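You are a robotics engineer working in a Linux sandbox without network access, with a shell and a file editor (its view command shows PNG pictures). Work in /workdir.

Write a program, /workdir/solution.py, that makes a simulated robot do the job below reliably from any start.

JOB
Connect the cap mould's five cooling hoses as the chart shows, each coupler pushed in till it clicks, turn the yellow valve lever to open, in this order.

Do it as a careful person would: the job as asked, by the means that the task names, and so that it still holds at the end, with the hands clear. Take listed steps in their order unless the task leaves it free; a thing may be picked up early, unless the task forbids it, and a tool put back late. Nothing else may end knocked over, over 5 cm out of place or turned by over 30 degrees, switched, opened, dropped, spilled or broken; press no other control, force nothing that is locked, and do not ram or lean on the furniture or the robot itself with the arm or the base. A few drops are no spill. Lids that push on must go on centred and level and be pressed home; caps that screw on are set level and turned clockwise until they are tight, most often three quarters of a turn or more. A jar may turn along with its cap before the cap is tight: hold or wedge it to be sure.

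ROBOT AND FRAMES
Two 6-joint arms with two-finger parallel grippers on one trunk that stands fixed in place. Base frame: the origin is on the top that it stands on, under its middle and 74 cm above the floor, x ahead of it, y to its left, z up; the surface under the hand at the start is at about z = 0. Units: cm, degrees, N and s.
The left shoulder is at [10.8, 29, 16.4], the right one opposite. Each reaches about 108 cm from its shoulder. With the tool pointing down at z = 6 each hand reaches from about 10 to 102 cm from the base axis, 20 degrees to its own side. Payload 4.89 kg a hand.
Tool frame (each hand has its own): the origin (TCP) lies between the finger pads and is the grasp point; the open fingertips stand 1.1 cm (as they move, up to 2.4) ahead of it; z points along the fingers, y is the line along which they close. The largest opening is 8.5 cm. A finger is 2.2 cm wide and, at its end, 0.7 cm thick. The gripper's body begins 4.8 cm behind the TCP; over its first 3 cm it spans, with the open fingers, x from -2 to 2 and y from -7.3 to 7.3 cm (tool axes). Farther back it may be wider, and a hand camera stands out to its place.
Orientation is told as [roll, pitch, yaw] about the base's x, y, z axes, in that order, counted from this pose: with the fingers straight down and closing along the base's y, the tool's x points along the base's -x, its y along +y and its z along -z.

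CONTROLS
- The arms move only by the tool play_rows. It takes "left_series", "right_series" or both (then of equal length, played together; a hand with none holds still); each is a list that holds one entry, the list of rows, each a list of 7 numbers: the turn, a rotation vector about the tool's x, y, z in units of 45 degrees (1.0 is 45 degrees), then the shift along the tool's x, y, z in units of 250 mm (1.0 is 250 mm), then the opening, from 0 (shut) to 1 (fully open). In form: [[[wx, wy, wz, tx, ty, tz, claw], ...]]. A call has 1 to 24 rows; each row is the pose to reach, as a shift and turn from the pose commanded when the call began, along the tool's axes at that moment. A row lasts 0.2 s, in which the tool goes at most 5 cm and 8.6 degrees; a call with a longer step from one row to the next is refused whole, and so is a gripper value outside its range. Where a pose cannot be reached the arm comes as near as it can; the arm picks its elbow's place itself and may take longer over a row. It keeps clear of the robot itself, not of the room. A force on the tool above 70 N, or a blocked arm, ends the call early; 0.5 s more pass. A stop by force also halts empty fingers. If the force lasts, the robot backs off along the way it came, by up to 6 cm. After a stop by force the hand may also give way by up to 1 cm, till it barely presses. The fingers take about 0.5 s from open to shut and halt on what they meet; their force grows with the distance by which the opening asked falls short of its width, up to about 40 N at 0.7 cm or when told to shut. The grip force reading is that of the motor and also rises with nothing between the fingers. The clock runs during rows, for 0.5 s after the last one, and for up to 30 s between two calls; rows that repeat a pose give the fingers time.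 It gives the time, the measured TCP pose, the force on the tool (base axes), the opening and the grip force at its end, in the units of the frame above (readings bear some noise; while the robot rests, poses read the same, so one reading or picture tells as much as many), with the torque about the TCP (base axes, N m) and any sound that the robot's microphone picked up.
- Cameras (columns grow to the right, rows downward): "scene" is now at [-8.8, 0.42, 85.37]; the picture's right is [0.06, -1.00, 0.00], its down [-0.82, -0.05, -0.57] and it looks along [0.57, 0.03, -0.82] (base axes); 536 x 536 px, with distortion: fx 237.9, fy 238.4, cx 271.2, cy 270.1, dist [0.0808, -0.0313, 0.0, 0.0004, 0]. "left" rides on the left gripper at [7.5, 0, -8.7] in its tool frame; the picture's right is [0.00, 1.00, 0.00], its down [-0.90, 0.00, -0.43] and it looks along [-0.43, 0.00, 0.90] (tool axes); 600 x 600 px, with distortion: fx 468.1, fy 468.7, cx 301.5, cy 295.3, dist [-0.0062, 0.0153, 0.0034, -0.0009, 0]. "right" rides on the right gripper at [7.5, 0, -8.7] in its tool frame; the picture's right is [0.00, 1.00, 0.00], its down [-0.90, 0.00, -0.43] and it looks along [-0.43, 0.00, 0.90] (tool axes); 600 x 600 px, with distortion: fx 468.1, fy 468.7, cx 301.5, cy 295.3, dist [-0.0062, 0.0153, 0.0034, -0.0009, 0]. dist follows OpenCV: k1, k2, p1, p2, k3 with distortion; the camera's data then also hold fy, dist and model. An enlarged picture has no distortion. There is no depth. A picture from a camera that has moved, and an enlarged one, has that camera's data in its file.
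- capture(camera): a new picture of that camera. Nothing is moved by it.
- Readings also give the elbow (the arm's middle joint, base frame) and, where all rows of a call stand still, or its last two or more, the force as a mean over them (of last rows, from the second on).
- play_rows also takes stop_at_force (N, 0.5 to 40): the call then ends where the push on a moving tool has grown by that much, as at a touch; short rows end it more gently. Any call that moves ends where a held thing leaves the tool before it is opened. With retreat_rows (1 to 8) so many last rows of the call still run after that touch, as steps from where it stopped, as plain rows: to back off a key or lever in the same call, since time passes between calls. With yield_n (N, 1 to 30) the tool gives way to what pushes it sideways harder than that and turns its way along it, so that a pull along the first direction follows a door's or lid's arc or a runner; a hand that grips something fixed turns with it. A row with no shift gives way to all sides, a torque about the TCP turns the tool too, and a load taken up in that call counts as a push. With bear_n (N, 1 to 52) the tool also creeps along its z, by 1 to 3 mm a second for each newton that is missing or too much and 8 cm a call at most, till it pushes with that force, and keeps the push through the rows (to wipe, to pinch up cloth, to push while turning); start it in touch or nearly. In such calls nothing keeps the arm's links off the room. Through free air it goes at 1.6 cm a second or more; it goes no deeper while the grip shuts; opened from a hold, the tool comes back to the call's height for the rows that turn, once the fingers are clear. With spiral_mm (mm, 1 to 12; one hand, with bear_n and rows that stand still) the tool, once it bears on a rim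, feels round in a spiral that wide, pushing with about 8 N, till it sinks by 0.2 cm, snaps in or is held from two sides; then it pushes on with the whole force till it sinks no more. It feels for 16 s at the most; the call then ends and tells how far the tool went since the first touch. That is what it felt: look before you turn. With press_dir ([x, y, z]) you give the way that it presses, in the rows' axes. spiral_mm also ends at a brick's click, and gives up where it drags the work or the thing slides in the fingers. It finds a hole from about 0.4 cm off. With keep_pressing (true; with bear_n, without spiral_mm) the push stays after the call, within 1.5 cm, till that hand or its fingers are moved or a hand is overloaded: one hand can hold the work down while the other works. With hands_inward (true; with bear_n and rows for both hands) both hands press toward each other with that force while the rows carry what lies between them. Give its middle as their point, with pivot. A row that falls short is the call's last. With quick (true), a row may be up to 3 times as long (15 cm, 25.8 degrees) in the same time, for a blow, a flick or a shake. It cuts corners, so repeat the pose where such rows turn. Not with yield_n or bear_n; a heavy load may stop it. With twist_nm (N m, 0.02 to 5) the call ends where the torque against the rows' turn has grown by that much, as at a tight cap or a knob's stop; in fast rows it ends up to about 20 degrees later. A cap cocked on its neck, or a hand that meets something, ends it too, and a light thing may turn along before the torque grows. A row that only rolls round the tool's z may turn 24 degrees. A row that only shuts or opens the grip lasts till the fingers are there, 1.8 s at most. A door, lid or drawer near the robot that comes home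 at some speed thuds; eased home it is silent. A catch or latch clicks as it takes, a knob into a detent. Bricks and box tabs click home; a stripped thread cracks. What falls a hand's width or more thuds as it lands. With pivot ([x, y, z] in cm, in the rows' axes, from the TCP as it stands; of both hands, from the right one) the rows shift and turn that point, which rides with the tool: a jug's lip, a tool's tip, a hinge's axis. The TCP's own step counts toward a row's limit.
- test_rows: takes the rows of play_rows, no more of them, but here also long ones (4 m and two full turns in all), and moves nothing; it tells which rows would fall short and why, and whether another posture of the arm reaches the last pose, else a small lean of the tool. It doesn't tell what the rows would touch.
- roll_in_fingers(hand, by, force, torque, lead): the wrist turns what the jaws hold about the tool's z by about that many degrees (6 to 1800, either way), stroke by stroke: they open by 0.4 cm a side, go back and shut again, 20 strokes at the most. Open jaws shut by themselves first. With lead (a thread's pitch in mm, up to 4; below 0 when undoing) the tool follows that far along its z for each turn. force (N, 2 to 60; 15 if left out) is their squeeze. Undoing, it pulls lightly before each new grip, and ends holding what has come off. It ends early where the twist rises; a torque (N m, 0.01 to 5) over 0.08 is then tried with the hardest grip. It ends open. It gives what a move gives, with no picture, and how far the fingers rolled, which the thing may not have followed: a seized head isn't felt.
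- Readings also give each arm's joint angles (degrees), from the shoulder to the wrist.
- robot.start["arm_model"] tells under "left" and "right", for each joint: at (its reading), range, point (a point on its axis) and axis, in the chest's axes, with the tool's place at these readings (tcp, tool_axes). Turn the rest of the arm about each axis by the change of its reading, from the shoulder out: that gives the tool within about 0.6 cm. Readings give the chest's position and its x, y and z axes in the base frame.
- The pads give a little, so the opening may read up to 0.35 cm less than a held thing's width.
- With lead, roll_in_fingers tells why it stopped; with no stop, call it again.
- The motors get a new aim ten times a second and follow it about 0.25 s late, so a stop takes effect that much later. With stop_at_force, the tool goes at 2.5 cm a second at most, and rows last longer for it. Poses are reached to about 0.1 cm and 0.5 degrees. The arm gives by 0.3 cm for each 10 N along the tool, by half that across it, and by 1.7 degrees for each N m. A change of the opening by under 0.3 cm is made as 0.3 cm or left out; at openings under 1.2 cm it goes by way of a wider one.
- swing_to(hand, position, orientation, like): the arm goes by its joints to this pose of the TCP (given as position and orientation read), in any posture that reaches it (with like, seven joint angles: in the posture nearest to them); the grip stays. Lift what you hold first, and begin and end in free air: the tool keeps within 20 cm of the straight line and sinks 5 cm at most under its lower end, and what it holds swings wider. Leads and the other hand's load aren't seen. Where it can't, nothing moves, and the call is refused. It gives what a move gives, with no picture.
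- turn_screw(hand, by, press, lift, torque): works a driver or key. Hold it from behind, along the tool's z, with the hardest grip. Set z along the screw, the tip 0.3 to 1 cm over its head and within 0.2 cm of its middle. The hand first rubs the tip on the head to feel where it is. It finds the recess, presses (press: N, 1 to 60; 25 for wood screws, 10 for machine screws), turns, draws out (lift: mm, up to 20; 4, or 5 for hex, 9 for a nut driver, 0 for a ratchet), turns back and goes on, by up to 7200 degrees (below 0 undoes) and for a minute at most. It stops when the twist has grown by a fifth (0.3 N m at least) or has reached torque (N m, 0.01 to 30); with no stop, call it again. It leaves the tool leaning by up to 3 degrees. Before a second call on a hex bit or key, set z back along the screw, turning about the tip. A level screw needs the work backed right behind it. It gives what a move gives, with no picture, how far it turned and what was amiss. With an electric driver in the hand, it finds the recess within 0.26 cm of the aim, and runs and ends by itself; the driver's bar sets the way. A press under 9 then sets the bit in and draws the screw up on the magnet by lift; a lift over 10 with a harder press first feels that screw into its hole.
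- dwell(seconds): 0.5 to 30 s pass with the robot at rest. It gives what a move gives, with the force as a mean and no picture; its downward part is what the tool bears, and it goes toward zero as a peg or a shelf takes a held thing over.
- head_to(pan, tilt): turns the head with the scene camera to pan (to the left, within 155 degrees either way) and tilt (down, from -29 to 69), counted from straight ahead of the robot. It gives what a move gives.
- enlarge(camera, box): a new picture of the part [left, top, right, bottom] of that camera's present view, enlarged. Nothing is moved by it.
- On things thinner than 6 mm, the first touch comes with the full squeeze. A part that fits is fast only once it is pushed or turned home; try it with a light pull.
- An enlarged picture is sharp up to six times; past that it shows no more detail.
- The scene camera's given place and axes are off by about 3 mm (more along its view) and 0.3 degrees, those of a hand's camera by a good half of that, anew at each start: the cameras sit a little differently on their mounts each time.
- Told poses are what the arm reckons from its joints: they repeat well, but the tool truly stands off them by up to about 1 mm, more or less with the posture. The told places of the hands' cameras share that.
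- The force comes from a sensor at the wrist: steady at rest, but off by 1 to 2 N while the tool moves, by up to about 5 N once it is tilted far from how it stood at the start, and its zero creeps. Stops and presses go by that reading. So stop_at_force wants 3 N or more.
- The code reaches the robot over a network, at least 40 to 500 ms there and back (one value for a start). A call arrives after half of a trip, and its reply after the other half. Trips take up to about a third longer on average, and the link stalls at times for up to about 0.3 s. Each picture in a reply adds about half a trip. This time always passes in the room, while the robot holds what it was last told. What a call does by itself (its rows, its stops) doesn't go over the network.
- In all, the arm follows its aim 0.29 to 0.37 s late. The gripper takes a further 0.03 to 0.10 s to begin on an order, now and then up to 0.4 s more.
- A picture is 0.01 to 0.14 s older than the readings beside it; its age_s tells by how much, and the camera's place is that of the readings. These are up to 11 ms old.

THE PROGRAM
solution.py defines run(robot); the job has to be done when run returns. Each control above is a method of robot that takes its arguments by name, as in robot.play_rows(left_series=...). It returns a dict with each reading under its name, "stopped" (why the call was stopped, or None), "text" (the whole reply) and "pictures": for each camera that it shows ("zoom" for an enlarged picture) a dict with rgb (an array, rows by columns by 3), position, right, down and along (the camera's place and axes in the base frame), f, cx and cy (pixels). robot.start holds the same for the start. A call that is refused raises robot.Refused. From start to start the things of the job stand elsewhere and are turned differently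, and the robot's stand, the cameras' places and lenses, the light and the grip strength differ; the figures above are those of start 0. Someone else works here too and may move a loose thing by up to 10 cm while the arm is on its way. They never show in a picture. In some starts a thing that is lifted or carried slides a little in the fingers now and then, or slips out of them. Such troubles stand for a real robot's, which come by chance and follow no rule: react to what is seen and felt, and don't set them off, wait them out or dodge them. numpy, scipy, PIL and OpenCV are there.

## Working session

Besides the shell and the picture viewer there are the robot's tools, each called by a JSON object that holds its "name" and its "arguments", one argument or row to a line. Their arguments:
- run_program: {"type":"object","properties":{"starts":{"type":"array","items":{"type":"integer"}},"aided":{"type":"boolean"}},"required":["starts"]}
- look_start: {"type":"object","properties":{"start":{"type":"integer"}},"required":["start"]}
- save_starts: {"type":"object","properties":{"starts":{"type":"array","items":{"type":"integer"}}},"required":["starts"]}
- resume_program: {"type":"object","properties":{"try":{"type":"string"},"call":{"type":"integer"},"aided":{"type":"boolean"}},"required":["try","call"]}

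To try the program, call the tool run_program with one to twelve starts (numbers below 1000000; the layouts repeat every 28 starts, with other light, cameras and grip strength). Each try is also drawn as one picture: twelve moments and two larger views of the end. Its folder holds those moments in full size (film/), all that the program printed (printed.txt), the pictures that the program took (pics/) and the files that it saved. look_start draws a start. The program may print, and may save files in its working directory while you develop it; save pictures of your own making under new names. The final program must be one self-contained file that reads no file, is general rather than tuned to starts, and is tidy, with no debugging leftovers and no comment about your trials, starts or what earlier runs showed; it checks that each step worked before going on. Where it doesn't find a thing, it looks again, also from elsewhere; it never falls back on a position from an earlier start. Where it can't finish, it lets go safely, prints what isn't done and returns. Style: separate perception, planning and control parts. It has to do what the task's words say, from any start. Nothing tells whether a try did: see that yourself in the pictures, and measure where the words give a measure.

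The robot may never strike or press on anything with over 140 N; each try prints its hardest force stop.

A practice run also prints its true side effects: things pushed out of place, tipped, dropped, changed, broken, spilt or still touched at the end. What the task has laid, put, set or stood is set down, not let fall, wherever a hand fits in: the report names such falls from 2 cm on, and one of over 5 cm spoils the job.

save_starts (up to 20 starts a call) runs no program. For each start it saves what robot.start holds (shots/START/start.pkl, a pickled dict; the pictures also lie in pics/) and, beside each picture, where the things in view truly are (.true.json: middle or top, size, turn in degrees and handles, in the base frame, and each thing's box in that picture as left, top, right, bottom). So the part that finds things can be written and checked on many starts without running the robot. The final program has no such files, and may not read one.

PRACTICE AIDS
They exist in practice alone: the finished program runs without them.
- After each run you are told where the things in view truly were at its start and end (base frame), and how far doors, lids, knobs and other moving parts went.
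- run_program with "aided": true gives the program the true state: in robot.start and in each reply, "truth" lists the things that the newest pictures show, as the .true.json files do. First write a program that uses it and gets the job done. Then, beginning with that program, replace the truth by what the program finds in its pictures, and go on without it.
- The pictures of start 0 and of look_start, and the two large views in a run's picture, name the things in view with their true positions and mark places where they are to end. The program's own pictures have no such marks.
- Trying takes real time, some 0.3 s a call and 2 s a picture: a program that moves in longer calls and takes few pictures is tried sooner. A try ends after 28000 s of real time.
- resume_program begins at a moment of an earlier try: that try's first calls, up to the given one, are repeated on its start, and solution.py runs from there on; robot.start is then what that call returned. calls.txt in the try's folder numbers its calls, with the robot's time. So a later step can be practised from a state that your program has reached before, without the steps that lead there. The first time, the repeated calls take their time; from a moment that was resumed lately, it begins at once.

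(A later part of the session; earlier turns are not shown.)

{"name": "run_program", "arguments": {
  "starts": [1002,2019,3030,4007,5001,6014,7027,8008,9013,10001,20003,30010]
}}

```text
start 1002: the program ran to its end; ended at 486 s after 233 calls; force stops 1, the hardest at 70 N; side effects: none; picture: runs/022_start1002/film.png
truly, at the start (base frame, cm): blue hose middle [33.5, 28.3, 0.6]; blue hose coupler middle [41.1, 44.0, 0.9], turned 154.0 degrees; blue hose coupler middle [25.8, 12.7, 0.9], turned -26.0 degrees; blue hose middle [23.0, 21.6, 0.5]; blue hose coupler middle [25.0, 38.9, 0.9], turned 174.0 degrees; blue hose coupler middle [21.2, 4.3, 0.9], turned -6.0 degrees; red hose middle [31.4, -28.6, 0.5]; red hose coupler middle [32.4, -11.2, 0.9], turned -4.0 degrees; red hose coupler middle [30.3, -46.0, 0.9], turned 176.0 degrees; red hose middle [14.5, -17.0, 0.5]; red hose coupler middle [11.4, 0.1, 0.9], turned 8.0 degrees; red hose coupler middle [18.4, -34.0, 0.9], turned -166.0 degrees; black hose middle [18.8, 5.3, 0.6]; black hose coupler middle [12.9, 21.6, 0.9], turned 21.0 degrees; black hose coupler middle [24.6, -11.1, 0.9], turned -161.0 degrees; yellow valve lever middle [39.0, 24.6, 12.6], turned to 0.0 degrees (shut 0.0, open 90.0)
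truly, at the end (base frame, cm): blue hose middle [25.9, 14.1, 3.3]; blue hose coupler middle [35.0, 19.3, 4.0], turned -69.0 degrees; blue hose coupler middle [35.0, 9.0, 4.0], turned -105.0 degrees; blue hose middle [26.7, 14.1, 4.0]; blue hose coupler middle [35.0, 23.7, 4.0], turned -90.0 degrees; blue hose coupler middle [35.0, 4.5, 4.0], turned -88.0 degrees; red hose middle [25.9, -23.2, 3.0]; red hose coupler middle [35.0, -28.3, 4.0], turned 75.0 degrees; red hose coupler middle [35.0, -18.0, 4.0], turned 117.0 degrees; red hose middle [26.8, -23.1, 3.7]; red hose coupler middle [35.0, -13.5, 4.0], turned -85.0 degrees; red hose coupler middle [35.0, -32.7, 4.0], turned 91.0 degrees; black hose middle [25.8, -4.5, 3.3]; black hose coupler middle [35.0, 0.0, 4.0], turned -81.0 degrees; black hose coupler middle [35.0, -9.0, 4.0], turned -97.0 degrees; yellow valve lever middle [35.9, 21.5, 12.6], turned to 90.0 degrees (shut 0.0, open 90.0)
truly, parts that move: yellow valve lever turns from 0 (shut) to 90 (open) degrees: 0 at the start, 0 to 90 on the way, 90 at the end
Chart: blue A-2, blue B-1, black 3-4, red 5-D, red 6-C
lay blue
connect blue B 1
lay red
connect red C 6
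  setback: stopped in row 17 (right hand): the force on the tool passed its limit at 70 N (the readings are from after the stop); the commanded pose is now the measured one
connect red C 6
lay blue
connect blue A 2
lay red
connect red D 5
connect black 3 4
The valve is open.

start 2019: the program ran to its end; ended at 446 s after 222 calls; force stops 0; side effects: none; picture: runs/022_start2019/film.png
truly, at the start (base frame, cm): blue hose middle [27.6, 16.7, 0.5]; blue hose coupler middle [26.4, 34.0, 0.9], turned -176.0 degrees; blue hose coupler middle [28.9, -0.7, 0.9], turned 4.0 degrees; blue hose middle [19.5, 12.9, 0.5]; blue hose coupler middle [20.8, 30.3, 0.9], turned 176.0 degrees; blue hose coupler middle [18.3, -4.4, 0.9], turned -4.0 degrees; red hose middle [29.7, -25.0, 0.5]; red hose coupler middle [28.2, -7.7, 0.9], turned 5.0 degrees; red hose coupler middle [31.0, -42.4, 0.9], turned -175.0 degrees; red hose middle [34.7, -30.7, 0.5]; red hose coupler middle [32.6, -13.4, 0.9], turned 7.0 degrees; red hose coupler middle [36.7, -48.0, 0.9], turned -173.0 degrees; black hose middle [10.5, -4.9, 0.5]; black hose coupler middle [12.0, 12.4, 0.9], turned -5.0 degrees; black hose coupler middle [8.9, -22.3, 0.9], turned 175.0 degrees; yellow valve lever middle [39.0, 24.6, 12.6], turned to 0.0 degrees (shut 0.0, open 90.0)
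truly, at the end (base frame, cm): blue hose middle [26.8, 14.1, 3.6]; blue hose coupler middle [35.0, 23.7, 4.0], turned 89.0 degrees; blue hose coupler middle [35.0, 4.5, 4.0], turned 91.0 degrees; blue hose middle [25.9, 14.1, 3.0]; blue hose coupler middle [35.0, 19.3, 4.0], turned 85.0 degrees; blue hose coupler middle [35.0, 8.9, 4.0], turned 95.0 degrees; red hose middle [26.8, -23.2, 3.7]; red hose coupler middle [35.0, -13.5, 4.0], turned -87.0 degrees; red hose coupler middle [35.0, -32.7, 4.0], turned 90.0 degrees; red hose middle [25.8, -23.1, 3.0]; red hose coupler middle [35.0, -17.9, 4.0], turned -78.0 degrees; red hose coupler middle [35.0, -28.3, 4.0], turned -99.0 degrees; black hose middle [25.7, -4.6, 3.2]; black hose coupler middle [35.0, 0.0, 4.0], turned -88.0 degrees; black hose coupler middle [35.0, -9.0, 4.0], turned -94.0 degrees; yellow valve lever middle [35.9, 21.5, 12.6], turned to 89.5 degrees (shut 0.0, open 90.0)
truly, parts that move: yellow valve lever turns from 0 (shut) to 90 (open) degrees: 0 at the start, 0 to 89.5 on the way, 89.5 at the end
Chart: blue A-2, blue B-1, black 3-4, red 5-D, red 6-C
lay blue
connect blue B 1
lay red
connect red C 6
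lay red
connect red D 5
lay blue
connect blue A 2
lay black
connect black 3 4
The valve is open.

start 3030: the program ran to its end; ended at 471 s after 221 calls; force stops 0; side effects: none; picture: runs/022_start3030/film.png
truly, at the start (base frame, cm): blue hose middle [29.2, 22.1, 0.5]; blue hose coupler middle [31.2, 39.4, 0.9], turned 174.0 degrees; blue hose coupler middle [27.3, 4.8, 0.9], turned -6.0 degrees; blue hose middle [19.6, 26.1, 0.5]; blue hose coupler middle [19.2, 43.5, 0.9], turned -178.0 degrees; blue hose coupler middle [20.3, 8.7, 0.9], turned 2.0 degrees; red hose middle [32.6, -17.4, 0.5]; red hose coupler middle [33.3, 0.0, 0.9], turned -3.0 degrees; red hose coupler middle [31.7, -34.8, 0.9], turned 177.0 degrees; red hose middle [11.2, -14.0, 0.5]; red hose coupler middle [12.2, 3.4, 0.9], turned -3.0 degrees; red hose coupler middle [10.1, -31.4, 0.9], turned 177.0 degrees; black hose middle [13.8, 5.0, 0.5]; black hose coupler middle [11.6, 22.2, 0.9], turned 7.0 degrees; black hose coupler middle [15.8, -12.3, 0.9], turned -173.0 degrees; yellow valve lever middle [39.0, 29.6, 12.6], turned to 0.0 degrees (shut 0.0, open 90.0)
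truly, at the end (base frame, cm): blue hose middle [25.9, 19.1, 3.0]; blue hose coupler middle [35.0, 24.3, 4.0], turned 87.0 degrees; blue hose coupler middle [35.0, 14.0, 4.0], turned 92.0 degrees; blue hose middle [26.8, 19.2, 3.7]; blue hose coupler middle [35.0, 28.7, 4.0], turned 90.0 degrees; blue hose coupler middle [35.0, 9.5, 4.0], turned 91.0 degrees; red hose middle [25.8, -18.2, 3.2]; red hose coupler middle [35.0, -13.0, 4.0], turned -86.0 degrees; red hose coupler middle [35.0, -23.3, 4.0], turned -93.0 degrees; red hose middle [26.8, -18.1, 3.8]; red hose coupler middle [35.0, -8.5, 4.0], turned -90.0 degrees; red hose coupler middle [35.0, -27.7, 4.0], turned -91.0 degrees; black hose middle [25.8, 0.5, 3.2]; black hose coupler middle [35.0, 5.0, 4.0], turned 66.0 degrees; black hose coupler middle [35.0, -4.0, 4.0], turned 138.0 degrees; yellow valve lever middle [35.9, 26.5, 12.6], turned to 90.0 degrees (shut 0.0, open 90.0)
truly, parts that move: yellow valve lever turns from 0 (shut) to 90 (open) degrees: 0 at the start, 0 to 90 on the way, 90 at the end
Chart: blue A-2, blue B-1, black 3-4, red 5-D, red 6-C
lay red
connect red C 6
lay blue
connect blue B 1
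lay red
lay red
connect red D 5
lay blue
connect blue A 2
connect black 3 4
The valve is open.

start 4007: the program ran to its end; ended at 530 s after 222 calls; force stops 0; side effects: none; picture: runs/022_start4007/film.png
truly, at the start (base frame, cm): blue hose middle [27.6, 16.7, 0.5]; blue hose coupler middle [26.4, 34.0, 0.9], turned -176.0 degrees; blue hose coupler middle [28.9, -0.7, 0.9], turned 4.0 degrees; blue hose middle [19.5, 12.9, 0.5]; blue hose coupler middle [20.8, 30.3, 0.9], turned 176.0 degrees; blue hose coupler middle [18.3, -4.4, 0.9], turned -4.0 degrees; red hose middle [29.7, -25.0, 0.5]; red hose coupler middle [28.2, -7.7, 0.9], turned 5.0 degrees; red hose coupler middle [31.0, -42.4, 0.9], turned -175.0 degrees; red hose middle [34.7, -30.7, 0.5]; red hose coupler middle [32.6, -13.4, 0.9], turned 7.0 degrees; red hose coupler middle [36.7, -48.0, 0.9], turned -173.0 degrees; black hose middle [10.5, -4.9, 0.5]; black hose coupler middle [12.0, 12.4, 0.9], turned -5.0 degrees; black hose coupler middle [8.9, -22.3, 0.9], turned 175.0 degrees; yellow valve lever middle [39.0, 24.6, 12.6], turned to 0.0 degrees (shut 0.0, open 90.0)
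truly, at the end (base frame, cm): blue hose middle [26.8, 14.1, 3.6]; blue hose coupler middle [35.0, 23.7, 4.0], turned 89.0 degrees; blue hose coupler middle [35.0, 4.5, 4.0], turned 94.0 degrees; blue hose middle [25.9, 14.2, 3.0]; blue hose coupler middle [35.0, 19.3, 4.0], turned 85.0 degrees; blue hose coupler middle [35.0, 9.0, 4.0], turned 92.0 degrees; red hose middle [26.8, -23.1, 3.6]; red hose coupler middle [35.0, -13.5, 4.0], turned -83.0 degrees; red hose coupler middle [35.0, -32.7, 4.0], turned 88.0 degrees; red hose middle [25.8, -23.1, 2.9]; red hose coupler middle [35.0, -17.9, 4.0], turned -88.0 degrees; red hose coupler middle [35.0, -28.3, 4.0], turned -92.0 degrees; black hose middle [25.7, -4.6, 3.2]; black hose coupler middle [35.0, 0.0, 4.0], turned -88.0 degrees; black hose coupler middle [35.0, -9.0, 4.0], turned -94.0 degrees; yellow valve lever middle [35.9, 21.5, 12.6], turned to 90.0 degrees (shut 0.0, open 90.0)
truly, parts that move: yellow valve lever turns from 0 (shut) to 90 (open) degrees: 0 at the start, 0 to 90 on the way, 90 at the end
Chart: blue A-2, blue B-1, black 3-4, red 5-D, red 6-C
lay blue
connect blue B 1
lay red
connect red C 6
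lay red
connect red D 5
lay blue
connect blue A 2
lay black
connect black 3 4
The valve is open.

start 5001: the program ran to its end; ended at 404 s after 196 calls; force stops 0; side effects: none; picture: runs/022_start5001/film.png
truly, at the start (base frame, cm): blue hose middle [38.9, 32.0, 0.5]; blue hose coupler middle [39.8, 49.4, 0.9], turned 177.0 degrees; blue hose coupler middle [38.1, 14.6, 0.9], turned -3.0 degrees; blue hose middle [30.9, 29.6, 0.5]; blue hose coupler middle [29.0, 46.9, 0.9], turned -174.0 degrees; blue hose coupler middle [32.9, 12.3, 0.9], turned 6.0 degrees; red hose middle [37.2, -17.4, 0.5]; red hose coupler middle [37.1, 0.0, 0.9], turned 0.0 degrees; red hose coupler middle [37.1, -34.8, 0.9], turned 180.0 degrees; red hose middle [22.7, -12.9, 0.5]; red hose coupler middle [19.9, 4.3, 0.9], turned 9.0 degrees; red hose coupler middle [25.3, -30.1, 0.9], turned -171.0 degrees; black hose middle [18.1, 11.4, 0.5]; black hose coupler middle [18.8, 28.8, 0.9], turned -3.0 degrees; black hose coupler middle [17.2, -6.0, 0.9], turned 177.0 degrees; yellow valve lever middle [49.0, 34.6, 12.6], turned to 0.0 degrees (shut 0.0, open 90.0)
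truly, at the end (base frame, cm): blue hose middle [35.9, 24.1, 3.0]; blue hose coupler middle [45.0, 29.3, 4.0], turned 86.0 degrees; blue hose coupler middle [45.0, 19.0, 4.0], turned 93.0 degrees; blue hose middle [36.8, 24.1, 3.7]; blue hose coupler middle [45.0, 33.7, 4.0], turned 89.0 degrees; blue hose coupler middle [45.0, 14.5, 4.0], turned 92.0 degrees; red hose middle [35.8, -13.2, 2.9]; red hose coupler middle [45.0, -8.0, 4.0], turned -86.0 degrees; red hose coupler middle [45.0, -18.3, 4.0], turned -94.0 degrees; red hose middle [36.8, -13.0, 3.6]; red hose coupler middle [45.0, -3.5, 4.0], turned -85.0 degrees; red hose coupler middle [45.0, -22.7, 4.0], turned -96.0 degrees; black hose middle [35.7, 5.4, 3.2]; black hose coupler middle [45.0, 10.0, 4.0], turned -87.0 degrees; black hose coupler middle [45.0, 1.0, 4.0], turned -95.0 degrees; yellow valve lever middle [45.9, 31.6, 12.6], turned to 88.4 degrees (shut 0.0, open 90.0)
truly, parts that move: yellow valve lever turns from 0 (shut) to 90 (open) degrees: 0 at the start, 0 to 88.4 on the way, 88.4 at the end
Chart: blue A-2, blue B-1, black 3-4, red 5-D, red 6-C
connect blue B 1
connect red C 6
lay blue
connect blue A 2
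lay red
connect red D 5
lay black
connect black 3 4
The valve is open.

start 6014: the program ran to its end; ended at 467 s after 222 calls; force stops 0; side effects: none; picture: runs/022_start6014/film.png
truly, at the start (base frame, cm): blue hose middle [33.4, 28.3, 0.6]; blue hose coupler middle [41.1, 44.0, 0.9], turned 154.0 degrees; blue hose coupler middle [25.8, 12.7, 0.9], turned -26.0 degrees; blue hose middle [23.0, 21.6, 0.5]; blue hose coupler middle [25.0, 38.9, 0.9], turned 174.0 degrees; blue hose coupler middle [21.2, 4.3, 0.9], turned -6.0 degrees; red hose middle [31.4, -28.6, 0.5]; red hose coupler middle [32.4, -11.2, 0.9], turned -3.0 degrees; red hose coupler middle [30.3, -46.0, 0.9], turned 176.0 degrees; red hose middle [14.5, -17.0, 0.5]; red hose coupler middle [11.4, 0.1, 0.9], turned 8.0 degrees; red hose coupler middle [18.4, -34.0, 0.9], turned -166.0 degrees; black hose middle [18.8, 5.3, 0.6]; black hose coupler middle [12.8, 21.7, 0.9], turned 21.0 degrees; black hose coupler middle [24.6, -11.1, 0.9], turned -161.0 degrees; yellow valve lever middle [39.0, 24.6, 12.6], turned to 0.0 degrees (shut 0.0, open 90.0)
truly, at the end (base frame, cm): blue hose middle [25.9, 14.1, 3.1]; blue hose coupler middle [35.0, 19.3, 4.0], turned -48.0 degrees; blue hose coupler middle [35.0, 9.0, 4.0], turned 116.0 degrees; blue hose middle [26.7, 14.1, 3.8]; blue hose coupler middle [35.0, 23.7, 4.0], turned -89.0 degrees; blue hose coupler middle [35.0, 4.5, 4.0], turned -91.0 degrees; red hose middle [25.9, -23.1, 3.0]; red hose coupler middle [35.0, -28.3, 4.0], turned -88.0 degrees; red hose coupler middle [35.0, -18.0, 4.0], turned -91.0 degrees; red hose middle [26.8, -23.2, 3.7]; red hose coupler middle [35.0, -13.5, 4.0], turned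 -81.0 degrees; red hose coupler middle [35.0, -32.7, 4.0], turned 90.0 degrees; black hose middle [25.8, -4.5, 3.3]; black hose coupler middle [35.0, 0.0, 4.0], turned -86.0 degrees; black hose coupler middle [35.0, -9.0, 4.0], turned -91.0 degrees; yellow valve lever middle [35.9, 21.5, 12.6], turned to 89.7 degrees (shut 0.0, open 90.0)
truly, parts that move: yellow valve lever turns from 0 (shut) to 90 (open) degrees: 0 at the start, 0 to 89.7 on the way, 89.7 at the end
Chart: blue A-2, blue B-1, black 3-4, red 5-D, red 6-C
lay blue
connect blue B 1
lay red
connect red C 6
lay blue
lay blue
connect blue A 2
lay red
connect red D 5
connect black 3 4
The valve is open.

start 7027: the program ran to its end; ended at 502 s after 227 calls; force stops 0; side effects: none; picture: runs/022_start7027/film.png
truly, at the start (base frame, cm): blue hose middle [38.3, 34.3, 0.5]; blue hose coupler middle [39.8, 51.6, 0.9], turned 176.0 degrees; blue hose coupler middle [37.0, 16.9, 0.9], turned -4.0 degrees; blue hose middle [25.7, 31.6, 0.5]; blue hose coupler middle [24.9, 14.3, 0.9], turned -3.0 degrees; red hose middle [34.2, -13.9, 0.5]; red hose coupler middle [33.7, 3.5, 0.9], turned 1.0 degrees; red hose coupler middle [34.6, -31.3, 0.9], turned -179.0 degrees; red hose middle [23.3, -17.2, 0.5]; red hose coupler middle [25.1, 0.1, 0.9], turned -6.0 degrees; red hose coupler middle [21.4, -34.5, 0.9], turned 174.0 degrees; black hose middle [16.0, 4.9, 0.5]; black hose coupler middle [20.0, 21.9, 0.9], turned -13.0 degrees; black hose coupler middle [11.9, -12.0, 0.9], turned 167.0 degrees; yellow valve lever middle [44.0, 34.6, 12.6], turned to 0.0 degrees (shut 0.0, open 90.0); door lever middle [72.2, 81.1, 28.1], turned to -0.0 degrees (shut 0.0, open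 40.0)
truly, at the end (base frame, cm): blue hose middle [30.9, 24.2, 3.2]; blue hose coupler middle [40.0, 29.3, 4.0], turned 86.0 degrees; blue hose coupler middle [40.0, 19.0, 4.0], turned 94.0 degrees; blue hose middle [31.8, 24.1, 3.8]; blue hose coupler middle [40.0, 33.7, 4.0], turned 92.0 degrees; blue hose coupler middle [40.0, 14.6, 4.0], turned 88.0 degrees; red hose middle [30.8, -13.2, 3.1]; red hose coupler middle [40.0, -8.0, 4.0], turned -88.0 degrees; red hose coupler middle [40.0, -18.3, 4.0], turned -96.0 degrees; red hose middle [31.8, -13.1, 4.0]; red hose coupler middle [40.0, -22.7, 4.0], turned 89.0 degrees; red hose coupler middle [40.0, -3.5, 4.0], turned 90.0 degrees; black hose middle [30.7, 5.4, 3.2]; black hose coupler middle [40.0, 10.0, 4.0], turned -88.0 degrees; black hose coupler middle [40.0, 1.0, 4.0], turned -96.0 degrees; yellow valve lever middle [40.9, 31.5, 12.6], turned to 90.0 degrees (shut 0.0, open 90.0)
truly, parts that move: yellow valve lever turns from 0 (shut) to 90 (open) degrees: 0 at the start, 0 to 90 on the way, 90 at the end; door lever turns from 0 (shut) to 40 (open) degrees: -0 at the start, -0 to -0 on the way, -0 at the end
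Chart: blue A-2, blue B-1, black 3-4, red 5-D, red 6-C
lay blue
connect blue B 1
lay red
connect red C 6
lay blue
connect blue A 2
lay red
connect red D 5
lay black
connect black 3 4
The valve is open.

start 8008: the program ran to its end; ended at 392 s after 200 calls; force stops 0; side effects: none; picture: runs/022_start8008/film.png
truly, at the start (base frame, cm): blue hose middle [41.9, 23.5, 0.5]; blue hose coupler middle [44.0, 40.8, 0.9], turned 173.0 degrees; blue hose coupler middle [40.0, 6.2, 0.9], turned -7.0 degrees; blue hose middle [36.7, 31.9, 0.5]; blue hose coupler middle [37.3, 49.3, 0.9], turned 178.0 degrees; blue hose coupler middle [36.3, 14.5, 0.9], turned -2.0 degrees; red hose middle [40.5, -20.2, 0.5]; red hose coupler middle [38.0, -3.0, 0.9], turned 8.0 degrees; red hose coupler middle [42.3, -37.5, 0.9], turned -175.0 degrees; red hose middle [31.5, -10.7, 0.5]; red hose coupler middle [34.8, 6.4, 0.9], turned -11.0 degrees; red hose coupler middle [28.0, -27.8, 0.9], turned 169.0 degrees; black hose middle [17.3, 9.4, 0.5]; black hose coupler middle [23.3, 25.8, 0.9], turned -20.0 degrees; black hose coupler middle [11.2, -6.9, 0.9], turned 160.0 degrees; yellow valve lever middle [49.0, 29.6, 12.6], turned to 0.0 degrees (shut 0.0, open 90.0)
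truly, at the end (base frame, cm): blue hose middle [36.8, 19.1, 3.6]; blue hose coupler middle [45.0, 28.7, 4.0], turned 89.0 degrees; blue hose coupler middle [45.0, 9.5, 4.0], turned 93.0 degrees; blue hose middle [35.9, 19.2, 2.9]; blue hose coupler middle [44.9, 24.3, 4.0], turned 84.0 degrees; blue hose coupler middle [45.0, 14.0, 3.9], turned 102.0 degrees; red hose middle [35.8, -18.1, 2.8]; red hose coupler middle [45.0, -13.0, 3.9], turned -78.0 degrees; red hose coupler middle [45.0, -23.3, 4.0], turned -96.0 degrees; red hose middle [36.8, -18.0, 3.5]; red hose coupler middle [45.0, -8.5, 4.0], turned -88.0 degrees; red hose coupler middle [45.0, -27.7, 4.0], turned -95.0 degrees; black hose middle [35.8, 0.4, 3.2]; black hose coupler middle [45.0, 5.0, 4.0], turned -80.0 degrees; black hose coupler middle [45.0, -4.0, 4.0], turned -111.0 degrees; yellow valve lever middle [45.9, 26.5, 12.6], turned to 89.3 degrees (shut 0.0, open 90.0)
truly, parts that move: yellow valve lever turns from 0 (shut) to 90 (open) degrees: 0 at the start, 0 to 89.3 on the way, 89.3 at the end
Chart: blue A-2, blue B-1, black 3-4, red 5-D, red 6-C
connect red C 6
connect blue B 1
lay blue
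connect blue A 2
lay red
connect red D 5
lay black
connect black 3 4
The valve is open.

start 9013: the program ran to its end; ended at 419 s after 196 calls; force stops 0; side effects: none; picture: runs/022_start9013/film.png
truly, at the start (base frame, cm): blue hose middle [40.3, 24.1, 0.5]; blue hose coupler middle [39.2, 41.5, 0.9], turned -176.0 degrees; blue hose coupler middle [41.6, 6.7, 0.9], turned 4.0 degrees; blue hose middle [34.3, 17.3, 0.5]; blue hose coupler middle [35.8, 34.6, 0.9], turned 175.0 degrees; blue hose coupler middle [33.0, -0.1, 0.9], turned -5.0 degrees; red hose middle [42.2, -23.9, 0.5]; red hose coupler middle [37.5, -7.1, 0.9], turned 15.0 degrees; red hose coupler middle [46.8, -40.6, 0.9], turned -164.0 degrees; red hose middle [37.8, -30.1, 0.8]; red hose coupler middle [41.5, -13.1, 1.0], turned -40.0 degrees; red hose coupler middle [34.0, -47.0, 0.9], turned 168.0 degrees; black hose middle [28.5, 6.4, 0.5]; black hose coupler middle [28.7, 23.8, 0.9], turned -1.0 degrees; black hose coupler middle [28.1, -11.0, 0.9], turned 179.0 degrees; yellow valve lever middle [49.0, 24.6, 12.6], turned to 0.0 degrees (shut 0.0, open 90.0)
truly, at the end (base frame, cm): blue hose middle [36.8, 14.1, 3.7]; blue hose coupler middle [45.0, 23.7, 4.0], turned 90.0 degrees; blue hose coupler middle [45.0, 4.5, 4.0], turned 92.0 degrees; blue hose middle [35.9, 14.2, 3.0]; blue hose coupler middle [44.9, 19.3, 4.0], turned 85.0 degrees; blue hose coupler middle [45.0, 9.0, 4.0], turned 94.0 degrees; red hose middle [35.8, -23.2, 2.9]; red hose coupler middle [45.0, -18.0, 4.0], turned -86.0 degrees; red hose coupler middle [44.9, -28.3, 4.0], turned -91.0 degrees; red hose middle [36.8, -23.1, 3.6]; red hose coupler middle [45.0, -13.5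, 4.0], turned -81.0 degrees; red hose coupler middle [45.0, -32.7, 4.0], turned -94.0 degrees; black hose middle [35.7, -4.6, 3.2]; black hose coupler middle [45.0, 0.0, 4.0], turned -88.0 degrees; black hose coupler middle [45.0, -9.0, 4.0], turned -95.0 degrees; yellow valve lever middle [45.9, 21.5, 12.6], turned to 89.8 degrees (shut 0.0, open 90.0)
truly, parts that move: yellow valve lever turns from 0 (shut) to 90 (open) degrees: 0 at the start, 0 to 89.8 on the way, 89.8 at the end
Chart: blue A-2, blue B-1, black 3-4, red 5-D, red 6-C
connect blue B 1
lay blue
connect blue A 2
lay red
connect red C 6
lay red
connect red D 5
connect black 3 4
The valve is open.

start 10001: the program ran to its end; ended at 474 s after 211 calls; force stops 0; side effects: none; picture: runs/022_start10001/film.png
truly, at the start (base frame, cm): blue hose middle [37.7, 19.3, 0.5]; blue hose coupler middle [40.1, 36.6, 0.9], turned 172.0 degrees; blue hose coupler middle [35.5, 2.1, 0.9], turned -8.0 degrees; blue hose middle [28.9, 26.2, 0.5]; blue hose coupler middle [30.6, 43.5, 0.9], turned 175.0 degrees; blue hose coupler middle [27.3, 8.8, 0.9], turned -5.0 degrees; red hose middle [33.6, -26.2, 0.5]; red hose coupler middle [35.3, -8.8, 0.9], turned -6.0 degrees; red hose coupler middle [31.8, -43.5, 0.9], turned 174.0 degrees; red hose middle [22.7, -23.3, 0.5]; red hose coupler middle [28.4, -6.9, 0.9], turned -20.0 degrees; red hose coupler middle [16.7, -39.6, 0.9], turned 160.0 degrees; black hose middle [16.2, 4.9, 0.5]; black hose coupler middle [17.7, 22.2, 0.9], turned -5.0 degrees; black hose coupler middle [14.6, -12.4, 0.9], turned 175.0 degrees; yellow valve lever middle [44.0, 24.6, 12.6], turned to 0.0 degrees (shut 0.0, open 90.0)
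truly, at the end (base frame, cm): blue hose middle [30.8, 14.2, 3.0]; blue hose coupler middle [40.0, 9.0, 4.0], turned 86.0 degrees; blue hose coupler middle [40.0, 19.3, 4.0], turned 92.0 degrees; blue hose middle [31.8, 14.1, 3.7]; blue hose coupler middle [40.0, 4.5, 4.0], turned 88.0 degrees; blue hose coupler middle [40.0, 23.7, 4.0], turned 93.0 degrees; red hose middle [31.8, -23.1, 3.7]; red hose coupler middle [40.0, -13.5, 4.0], turned -90.0 degrees; red hose coupler middle [40.0, -32.7, 4.0], turned -90.0 degrees; red hose middle [30.8, -23.2, 3.0]; red hose coupler middle [40.0, -18.0, 4.0], turned -90.0 degrees; red hose coupler middle [40.0, -28.3, 4.0], turned -91.0 degrees; black hose middle [30.7, -4.6, 3.3]; black hose coupler middle [40.0, 0.0, 4.0], turned -90.0 degrees; black hose coupler middle [40.0, -9.0, 4.0], turned -90.0 degrees; yellow valve lever middle [40.9, 21.6, 12.6], turned to 89.1 degrees (shut 0.0, open 90.0)
truly, parts that move: yellow valve lever turns from 0 (shut) to 90 (open) degrees: 0 at the start, 0 to 89.1 on the way, 89.1 at the end
Chart: blue A-2, blue B-1, black 3-4, red 5-D, red 6-C
lay red
connect red C 6
lay blue
connect blue B 1
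lay red
connect red D 5
lay blue
connect blue A 2
connect black 3 4
The valve is open.

start 20003: the program ran to its end; ended at 393 s after 196 calls; force stops 0; side effects: none; picture: runs/022_start20003/film.png
truly, at the start (base frame, cm): blue hose middle [38.6, 11.4, 0.5]; blue hose coupler middle [39.8, 28.7, 0.9], turned 176.0 degrees; blue hose coupler middle [37.7, -6.0, 0.9], turned -3.0 degrees; blue hose middle [24.6, 23.4, 0.9]; blue hose coupler middle [33.5, 38.3, 0.9], turned 152.0 degrees; blue hose coupler middle [14.6, 9.2, 1.5], turned -50.0 degrees; red hose middle [34.3, -30.9, 0.5]; red hose coupler middle [34.4, -13.5, 0.9], turned -1.0 degrees; red hose coupler middle [33.9, -48.3, 0.9], turned 179.0 degrees; red hose middle [27.5, -18.7, 0.5]; red hose coupler middle [24.1, -1.6, 0.9], turned 11.0 degrees; red hose coupler middle [30.8, -35.8, 0.9], turned -169.0 degrees; black hose middle [16.7, -2.2, 0.5]; black hose coupler middle [16.6, 15.2, 0.9], turned 1.0 degrees; black hose coupler middle [16.6, -19.6, 0.9], turned 180.0 degrees; yellow valve lever middle [44.0, 19.6, 12.6], turned to 0.0 degrees (shut 0.0, open 90.0)
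truly, at the end (base frame, cm): blue hose middle [30.9, 9.2, 3.0]; blue hose coupler middle [40.0, 14.3, 4.0], turned 85.0 degrees; blue hose coupler middle [40.0, 4.0, 4.0], turned 97.0 degrees; blue hose middle [31.8, 9.1, 3.6]; blue hose coupler middle [40.0, 18.7, 4.0], turned 90.0 degrees; blue hose coupler middle [40.0, -0.5, 4.0], turned 92.0 degrees; red hose middle [31.8, -28.1, 3.6]; red hose coupler middle [40.0, -18.5, 4.0], turned -87.0 degrees; red hose coupler middle [40.0, -37.7, 4.0], turned -94.0 degrees; red hose middle [30.8, -28.2, 2.9]; red hose coupler middle [40.0, -23.0, 4.0], turned -87.0 degrees; red hose coupler middle [40.0, -33.3, 4.0], turned -91.0 degrees; black hose middle [30.8, -9.6, 3.3]; black hose coupler middle [40.0, -5.0, 4.0], turned -86.0 degrees; black hose coupler middle [40.0, -14.0, 4.0], turned -91.0 degrees; yellow valve lever middle [40.9, 16.5, 12.6], turned to 90.0 degrees (shut 0.0, open 90.0)
truly, parts that move: yellow valve lever turns from 0 (shut) to 90 (open) degrees: 0 at the start, 0 to 90 on the way, 90 at the end
Chart: blue A-2, blue B-1, black 3-4, red 5-D, red 6-C
connect red C 6
lay blue
connect blue B 1
lay red
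connect red D 5
lay blue
connect blue A 2
connect black 3 4
The valve is open.

start 30010: the program ran to its end; ended at 485 s after 222 calls; force stops 0; side effects: none; picture: runs/022_start30010/film.png
truly, at the start (base frame, cm): blue hose middle [33.5, 28.3, 0.6]; blue hose coupler middle [41.1, 44.0, 0.9], turned 154.0 degrees; blue hose coupler middle [25.8, 12.7, 0.9], turned -26.0 degrees; blue hose middle [23.0, 21.6, 0.5]; blue hose coupler middle [25.0, 38.9, 0.9], turned 174.0 degrees; blue hose coupler middle [21.2, 4.3, 0.9], turned -6.0 degrees; red hose middle [31.4, -28.6, 0.5]; red hose coupler middle [32.4, -11.2, 0.9], turned -4.0 degrees; red hose coupler middle [30.3, -46.0, 0.9], turned 176.0 degrees; red hose middle [14.5, -17.0, 0.5]; red hose coupler middle [11.4, 0.1, 0.9], turned 8.0 degrees; red hose coupler middle [18.4, -34.0, 0.9], turned -166.0 degrees; black hose middle [18.8, 5.3, 0.6]; black hose coupler middle [12.9, 21.6, 0.9], turned 21.0 degrees; black hose coupler middle [24.6, -11.1, 0.9], turned -161.0 degrees; yellow valve lever middle [39.0, 24.6, 12.6], turned to 0.0 degrees (shut 0.0, open 90.0)
truly, at the end (base frame, cm): blue hose middle [25.9, 14.1, 3.1]; blue hose coupler middle [35.0, 19.3, 4.0], turned 68.0 degrees; blue hose coupler middle [35.0, 9.0, 4.0], turned -107.0 degrees; blue hose middle [26.8, 14.1, 3.8]; blue hose coupler middle [35.0, 23.7, 4.0], turned -89.0 degrees; blue hose coupler middle [35.0, 4.5, 4.0], turned -90.0 degrees; red hose middle [25.9, -23.2, 2.9]; red hose coupler middle [35.0, -28.3, 4.0], turned -83.0 degrees; red hose coupler middle [35.0, -18.0, 4.0], turned -94.0 degrees; red hose middle [26.8, -23.1, 3.6]; red hose coupler middle [35.0, -13.5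, 4.0], turned -86.0 degrees; red hose coupler middle [35.0, -32.7, 4.0], turned 90.0 degrees; black hose middle [25.8, -4.6, 3.2]; black hose coupler middle [35.0, 0.0, 4.0], turned -88.0 degrees; black hose coupler middle [35.0, -9.0, 4.0], turned -117.0 degrees; yellow valve lever middle [35.9, 21.5, 12.6], turned to 90.0 degrees (shut 0.0, open 90.0)
truly, parts that move: yellow valve lever turns from 0 (shut) to 90 (open) degrees: 0 at the start, 0 to 90 on the way, 90 at the end; door lever turns from 0 (shut) to 40 (open) degrees: -0 at the start, -0 to -0 on the way, -0 at the end
Chart: blue A-2, blue B-1, black 3-4, red 5-D, red 6-C
lay blue
connect blue B 1
lay red
connect red C 6
lay blue
lay blue
connect blue A 2
lay red
connect red D 5
connect black 3 4
The valve is open.
```

```bash
cd /workdir && ls runs/022_start1002 runs/022_start1002/film && ls runs/022_start1002/pics | tr '\n' ' ' | cut -c1-1500; echo; sed -n 62,100p runs/022_start1002/calls.txt | cut -c1-260
```

```text
runs/022_start1002:
calls.txt
film
film.png
pics
printed.txt
solution.py

runs/022_start1002/film:
00_0s.png
01_22s.png
02_38s.png
03_65s.png
04_95s.png
05_132s.png
06_158s.png
07_207s.png
08_261s.png
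09_329s.png
10_394s.png
11_486s.png
000_left.json 000_left.png 000_right.json 000_right.png 000_scene.json 000_scene.png 003_scene.json 003_scene.png 004_zoom.json 004_zoom.png 005_zoom.json 005_zoom.png 006_zoom.json 006_zoom.png 008_left.json 008_left.png 011_right.json 011_right.png 015_zoom.json 015_zoom.png 016_zoom.json 016_zoom.png 021_left.json 021_left.png 033_zoom.json 033_zoom.png 035_zoom.json 035_zoom.png 040_left.json 040_left.png 041_right.json 041_right.png 046_left.json 046_left.png 047_right.json 047_right.png 051_left.json 051_left.png 060_right.json 060_right.png 068_zoom.json 068_zoom.png 069_zoom.json 069_zoom.png 074_right.json 074_right.png 087_zoom.json 087_zoom.png 088_zoom.json 088_zoom.png 093_right.json 093_right.png 094_left.json 094_left.png 099_right.json 099_right.png 100_left.json 100_left.png 103_right.json 103_right.png 116_zoom.json 116_zoom.png 117_zoom.json 117_zoom.png 122_right.json 122_right.png 123_left.json 123_left.png 127_right.json 127_right.png 128_left.json 128_left.png 132_right.json 132_right.png 140_left.json 140_left.png 147_zoom.json 147_zoom.png 148_zoom.json 148_zoom.png 161_zoom.json 161_zoom.png 162_zoom.json 162_zoom.png 167_left.json 167_left.png 168_right.json 168_right.png 172_left.json 172_left.png 173_right.json 173_right.png 176_left.json 176_left.png 184_right.json 184_right.png 191_zoom.json 191_zoom.png 192_zoom.json 192_zoom.png 204_zoom.json 204_zoom.png 205_zoom.json 205_zoom.png 210_right.json 210_right.png 211_left.json 211_left.png 215_ri

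62 124.5 s play_rows
63 130.0 s play_rows
64 132.5 s play_rows
65 134.8 s play_rows
66 136.0 s play_rows
67 141.3 s play_rows
68 141.4 s enlarge
69 141.5 s enlarge
70 144.7 s test_rows
71 150.2 s play_rows
72 153.3 s play_rows
73 153.4 s capture
74 154.0 s capture
75 155.5 s play_rows
76 158.5 s play_rows
77 159.6 s play_rows
78 159.7 s capture
79 160.0 s capture
80 165.1 s play_rows
81 166.6 s play_rows
82 166.7 s capture
83 168.1 s play_rows
84 171.4 s play_rows
85 175.6 s play_rows
86 178.8 s play_rows
87 184.3 s play_rows
88 186.6 s play_rows
89 187.7 s play_rows
90 192.1 s play_rows
91 197.5 s play_rows
92 197.6 s enlarge
93 197.7 s enlarge
94 200.9 s test_rows
95 206.6 s play_rows
96 209.3 s play_rows
97 209.4 s capture
98 209.9 s capture
99 211.5 s play_rows
100 214.2 s play_rows
```

```bash
cd /workdir && cp solution.py bak/solution_022.py && cat > solution.py <<'E'
def run(robot):
    for l in robot.start["text"].splitlines():
        if l.startswith(("time_s", "right_", "heard", "stopped", "left_position", "left_force")) and "joint" not in l:
            print(l[:220])
E
```

```text
(no output)
```

{"name": "resume_program", "arguments": {
  "try": "022_start1002",
  "call": 84
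}}

```text
start 1002: the program ran to its end; ended at 171 s after 0 calls; force stops 0; side effects: hw red a is still touched; hw red b is still touched; picture: runs/023_start1002/film.png
truly, at the start (base frame, cm): blue hose middle [33.5, 28.3, 0.6]; blue hose coupler middle [41.1, 44.0, 0.9], turned 154.0 degrees; blue hose coupler middle [25.8, 12.7, 0.9], turned -26.0 degrees; blue hose middle [23.0, 21.6, 0.5]; blue hose coupler middle [25.0, 38.9, 0.9], turned 174.0 degrees; blue hose coupler middle [21.2, 4.3, 0.9], turned -6.0 degrees; red hose middle [31.4, -28.6, 0.5]; red hose coupler middle [32.4, -11.2, 0.9], turned -4.0 degrees; red hose coupler middle [30.3, -46.0, 0.9], turned 176.0 degrees; red hose middle [14.5, -17.0, 0.5]; red hose coupler middle [11.4, 0.1, 0.9], turned 8.0 degrees; red hose coupler middle [18.4, -34.0, 0.9], turned -166.0 degrees; black hose middle [18.8, 5.3, 0.6]; black hose coupler middle [12.9, 21.6, 0.9], turned 21.0 degrees; black hose coupler middle [24.6, -11.1, 0.9], turned -161.0 degrees; yellow valve lever middle [39.0, 24.6, 12.6], turned to 0.0 degrees (shut 0.0, open 90.0)
truly, at the end (base frame, cm): blue hose middle [25.8, 14.2, 3.2]; blue hose coupler middle [35.0, 19.3, 4.0], turned -69.0 degrees; blue hose coupler middle [35.0, 9.0, 4.0], turned -131.0 degrees; blue hose middle [23.0, 21.6, 0.5]; blue hose coupler middle [25.0, 38.9, 0.9], turned 174.0 degrees; blue hose coupler middle [21.2, 4.3, 0.9], turned -6.0 degrees; red hose middle [24.9, -18.9, 5.6]; red hose coupler middle [34.5, -28.2, 4.0], turned -85.0 degrees; red hose coupler middle [31.3, -9.0, 8.5], turned -92.0 degrees; red hose middle [14.5, -17.0, 0.5]; red hose coupler middle [11.4, 0.1, 0.9], turned 8.0 degrees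; red hose coupler middle [18.4, -34.0, 0.9], turned -166.0 degrees; black hose middle [18.8, 5.3, 0.6]; black hose coupler middle [12.9, 21.6, 0.9], turned 21.0 degrees; black hose coupler middle [24.6, -11.1, 0.9], turned -161.0 degrees; yellow valve lever middle [39.0, 24.6, 12.6], turned to 0.0 degrees (shut 0.0, open 90.0)
truly, parts that move: yellow valve lever turns from 0 (shut) to 90 (open) degrees: 0 at the start, 0 to 0 on the way, 0 at the end
time_s: 171.4
left_position: [30.26, -9.02, 10.19]
left_force: [-0.2, -1.0, -0.3]
right_position: [33.35, -28.24, 5.71]
right_orientation: [0.1, -5.9, -0.3]
right_force: [-0.2, 0.2, -1.3]
right_torque: [-0.01, -0.03, -0.06]
right_opening: 1.76
right_gripper_force: 34.9
right_elbow: [-5.9, -41.48, 57.2]
stopped in row 14 (right hand): the force on the tool changed by as much as was asked; the commanded pose now lies on the row's line, as far along as the tool got
```

{"name": "resume_program", "arguments": {
  "try": "022_start1002",
  "call": 85
}}

```text
start 1002: the program ran to its end; ended at 176 s after 0 calls; force stops 1, the hardest at 70 N; side effects: hw red a is still touched; hw red b is still touched; picture: runs/024_start1002/film.png
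truly, at the start (base frame, cm): blue hose middle [33.5, 28.3, 0.6]; blue hose coupler middle [41.1, 44.0, 0.9], turned 154.0 degrees; blue hose coupler middle [25.8, 12.7, 0.9], turned -26.0 degrees; blue hose middle [23.0, 21.6, 0.5]; blue hose coupler middle [25.0, 38.9, 0.9], turned 174.0 degrees; blue hose coupler middle [21.2, 4.3, 0.9], turned -6.0 degrees; red hose middle [31.4, -28.6, 0.5]; red hose coupler middle [32.4, -11.2, 0.9], turned -4.0 degrees; red hose coupler middle [30.3, -46.0, 0.9], turned 176.0 degrees; red hose middle [14.5, -17.0, 0.5]; red hose coupler middle [11.4, 0.1, 0.9], turned 8.0 degrees; red hose coupler middle [18.4, -34.0, 0.9], turned -166.0 degrees; black hose middle [18.8, 5.3, 0.6]; black hose coupler middle [12.9, 21.6, 0.9], turned 21.0 degrees; black hose coupler middle [24.6, -11.1, 0.9], turned -161.0 degrees; yellow valve lever middle [39.0, 24.6, 12.6], turned to 0.0 degrees (shut 0.0, open 90.0)
truly, at the end (base frame, cm): blue hose middle [25.8, 14.2, 3.2]; blue hose coupler middle [35.0, 19.3, 4.0], turned -69.0 degrees; blue hose coupler middle [35.0, 9.0, 4.0], turned -131.0 degrees; blue hose middle [23.0, 21.6, 0.5]; blue hose coupler middle [25.0, 38.9, 0.9], turned 174.0 degrees; blue hose coupler middle [21.2, 4.3, 0.9], turned -6.0 degrees; red hose middle [25.2, -19.0, 5.6]; red hose coupler middle [35.0, -28.2, 4.0], turned -89.0 degrees; red hose coupler middle [31.3, -9.0, 8.5], turned -92.0 degrees; red hose middle [14.5, -17.0, 0.5]; red hose coupler middle [11.4, 0.1, 0.9], turned 8.0 degrees; red hose coupler middle [18.4, -34.0, 0.9], turned -166.0 degrees; black hose middle [18.8, 5.3, 0.6]; black hose coupler middle [12.9, 21.6, 0.9], turned 21.0 degrees; black hose coupler middle [24.6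, -11.1, 0.9], turned -161.0 degrees; yellow valve lever middle [39.0, 24.6, 12.6], turned to 0.0 degrees (shut 0.0, open 90.0)
truly, parts that move: yellow valve lever turns from 0 (shut) to 90 (open) degrees: 0 at the start, 0 to 0 on the way, 0 at the end
time_s: 175.6
left_position: [30.25, -9.02, 10.19]
left_force: [-0.2, -0.7, -1.4]
right_position: [34.72, -28.25, 5.6]
right_orientation: [0.0, -5.3, -0.1]
right_force: [-1.8, 0.6, -8.4]
right_torque: [-0.07, 0.15, 0.0]
right_opening: 1.76
right_gripper_force: 34.9
right_elbow: [-3.7, -41.38, 57.8]
heard: snap
stopped in row 17 (right hand): the force on the tool passed its limit at 70 N (the readings are from after the stop); the commanded pose is now the measured one
```

```bash
cd /workdir && cp bak/solution_022.py solution.py && for r in runs/02[01]_*; do echo -n "${r:5}: "; grep -B5 "^lever" $r/log.txt | grep "stop_at_force': 30" | sed -E 's/(op[0-9.]+).*(stopped in row [0-9]+).*/\1 \2/; s/\["left joints.*//' | cut -c1-150 | tr '\n' ' '; grep "^lever" $r/log.txt | cut -c1-11 | tr '\n' ' '; echo; done; grep -h "heard: snap" runs/02[01]_*/log.txt | grep -c . ; grep -h "heard: snap" runs/02[01]_*/log.txt | grep -vc stopped; sed -n 1,30p src/x_curve.py
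```

```text
020_start20: t480.3 n20 {'stop_at_force': 30} l [38.52 21.11 14.38  4.8   0.1   0.5 ] F[ 0.5  8.7 -0.5] T[ 0.16 -0.03 -0.12] op2.49  lever -0.5 lever 90.02 
020_start24: t447.8 n20 {'stop_at_force': 30} l [43.51 16.29 14.3   5.1  -0.    0.1 ] F[-1.7  3.7  1.1] T[ 0.1   0.   -0.02] op2.41  lever 2.697 lever 88.94 
020_start25: t482.4 n20 {'stop_at_force': 30} l [43.6  21.2  14.32  4.8   0.    0.2 ] F[0.1 5.1 0.8] T[ 0.1   0.02 -0.07] op2.44  lever 1.891 lever 89.82 
020_start31: t508.7 n20 {'stop_at_force': 30} l [33.67 21.15 14.29  4.8   0.2   0.3 ] F[ 0.3  5.8 -0.3] T[ 0.03 -0.02 -0.09] op2.39  lever 1.0 lever 89.82 
020_start4: t508.0 n20 {'stop_at_force': 30} l [38.92 21.14 14.33  4.8  -0.1   0.2 ] F[ 0.9  9.2 -3.2] T[ 0.09 -0.14 -0.12] op2.45  lever 1.0 lever 89.71 
020_start42: t609.0 n20 {'stop_at_force': 30} l [33.62 31.18 14.35  4.9   0.3   0.6 ] F[ 0.4  5.5 -0.5] T[ 0.12 -0.08 -0.09] op2.42  lever -0.5 lever 89.5 
020_start55: t524.7 n20 {'stop_at_force': 30} l [38.52 31.19 14.3   4.5   0.2   0.3 ] F[-0.1  3.4  0.1] T[ 0.11 -0.01 -0.05] op2.43  lever 1.0 lever 91.0 
020_start9: t517.4 n20 {'stop_at_force': 30} l [38.95 26.1  14.25  4.7   0.4   0.5 ] F[0.3 6.4 0.4] T[ 0.08  0.02 -0.11] op2.44  lever -0.5 lever 88.65 
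021_start20: t456.7 n20 {'stop_at_force': 30} l [38.5  21.1  14.29  4.8   0.4   0.7 ] F[ 0.5  9.3 -0.1] T[ 0.11 -0.05 -0.12] op2.49  lever 1.0 lever 89.90 
021_start37: t467.4 n20 {'stop_at_force': 30} l [38.72 26.17 14.3   4.7  -0.1   0.5 ] F[0.6 5.7 0.9] T[ 0.07  0.   -0.09] op2.41  lever 2.5 lever 90.19 
021_start42: t464.0 n20 {'stop_at_force': 30} l [33.62 31.19 14.35  4.9   0.2   0.2 ] F[-0.1  5.  -0.1] T[ 0.1  -0.07 -0.07] op2.42  lever -0.5 lever 89.5 
021_start70: t537.9 n21 {'stop_at_force': 30} l [33.43 31.22 14.25  4.9   0.3   0.4 ] F[0.9 4.7 0.9] T[ 0.07 -0.02 -0.07] op2.44  lever 2.5 lever 89.5 
120
26


# ------------------------------------------------------------------ development only: force against depth
_old_run, _count = Insertion.run, [0]
def _run(self):
    _count[0] += 1
    if _count[0] > 1: return _old_run(self)
    self.move(-0.6 * self.inward, step=1.0)
    self.arms.clicked = False
    self.move(0.0 * self.inward, step=1.0)
    base = dict(self.arms.pose); out = []; F0 = np.array(self.arms.reply[self.side + "_force"])
    for k in range(1, 20):
        pose = {self.side: shifted(base[self.side], 0.16 * self.inward)}
        self.arms.play(base, [pose] * 3, [self.side]); base = {**base, **pose}
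        r = self.arms.reply; F = np.array(r[self.side + "_force"]) - F0
        if k > 7: out.append("%.0f%s" % (-F[0], "!" if "snap" in r["text"] else ""))
        if -F[0] > 42: break
    print(self.side[0], "grip %.0f" % r[self.side + "_gripper_force"], *out)
    self.move(self.travel() - 0.9 * self.inward, step=0.3)
    return self.arms.clicked
Insertion.run = _run
```

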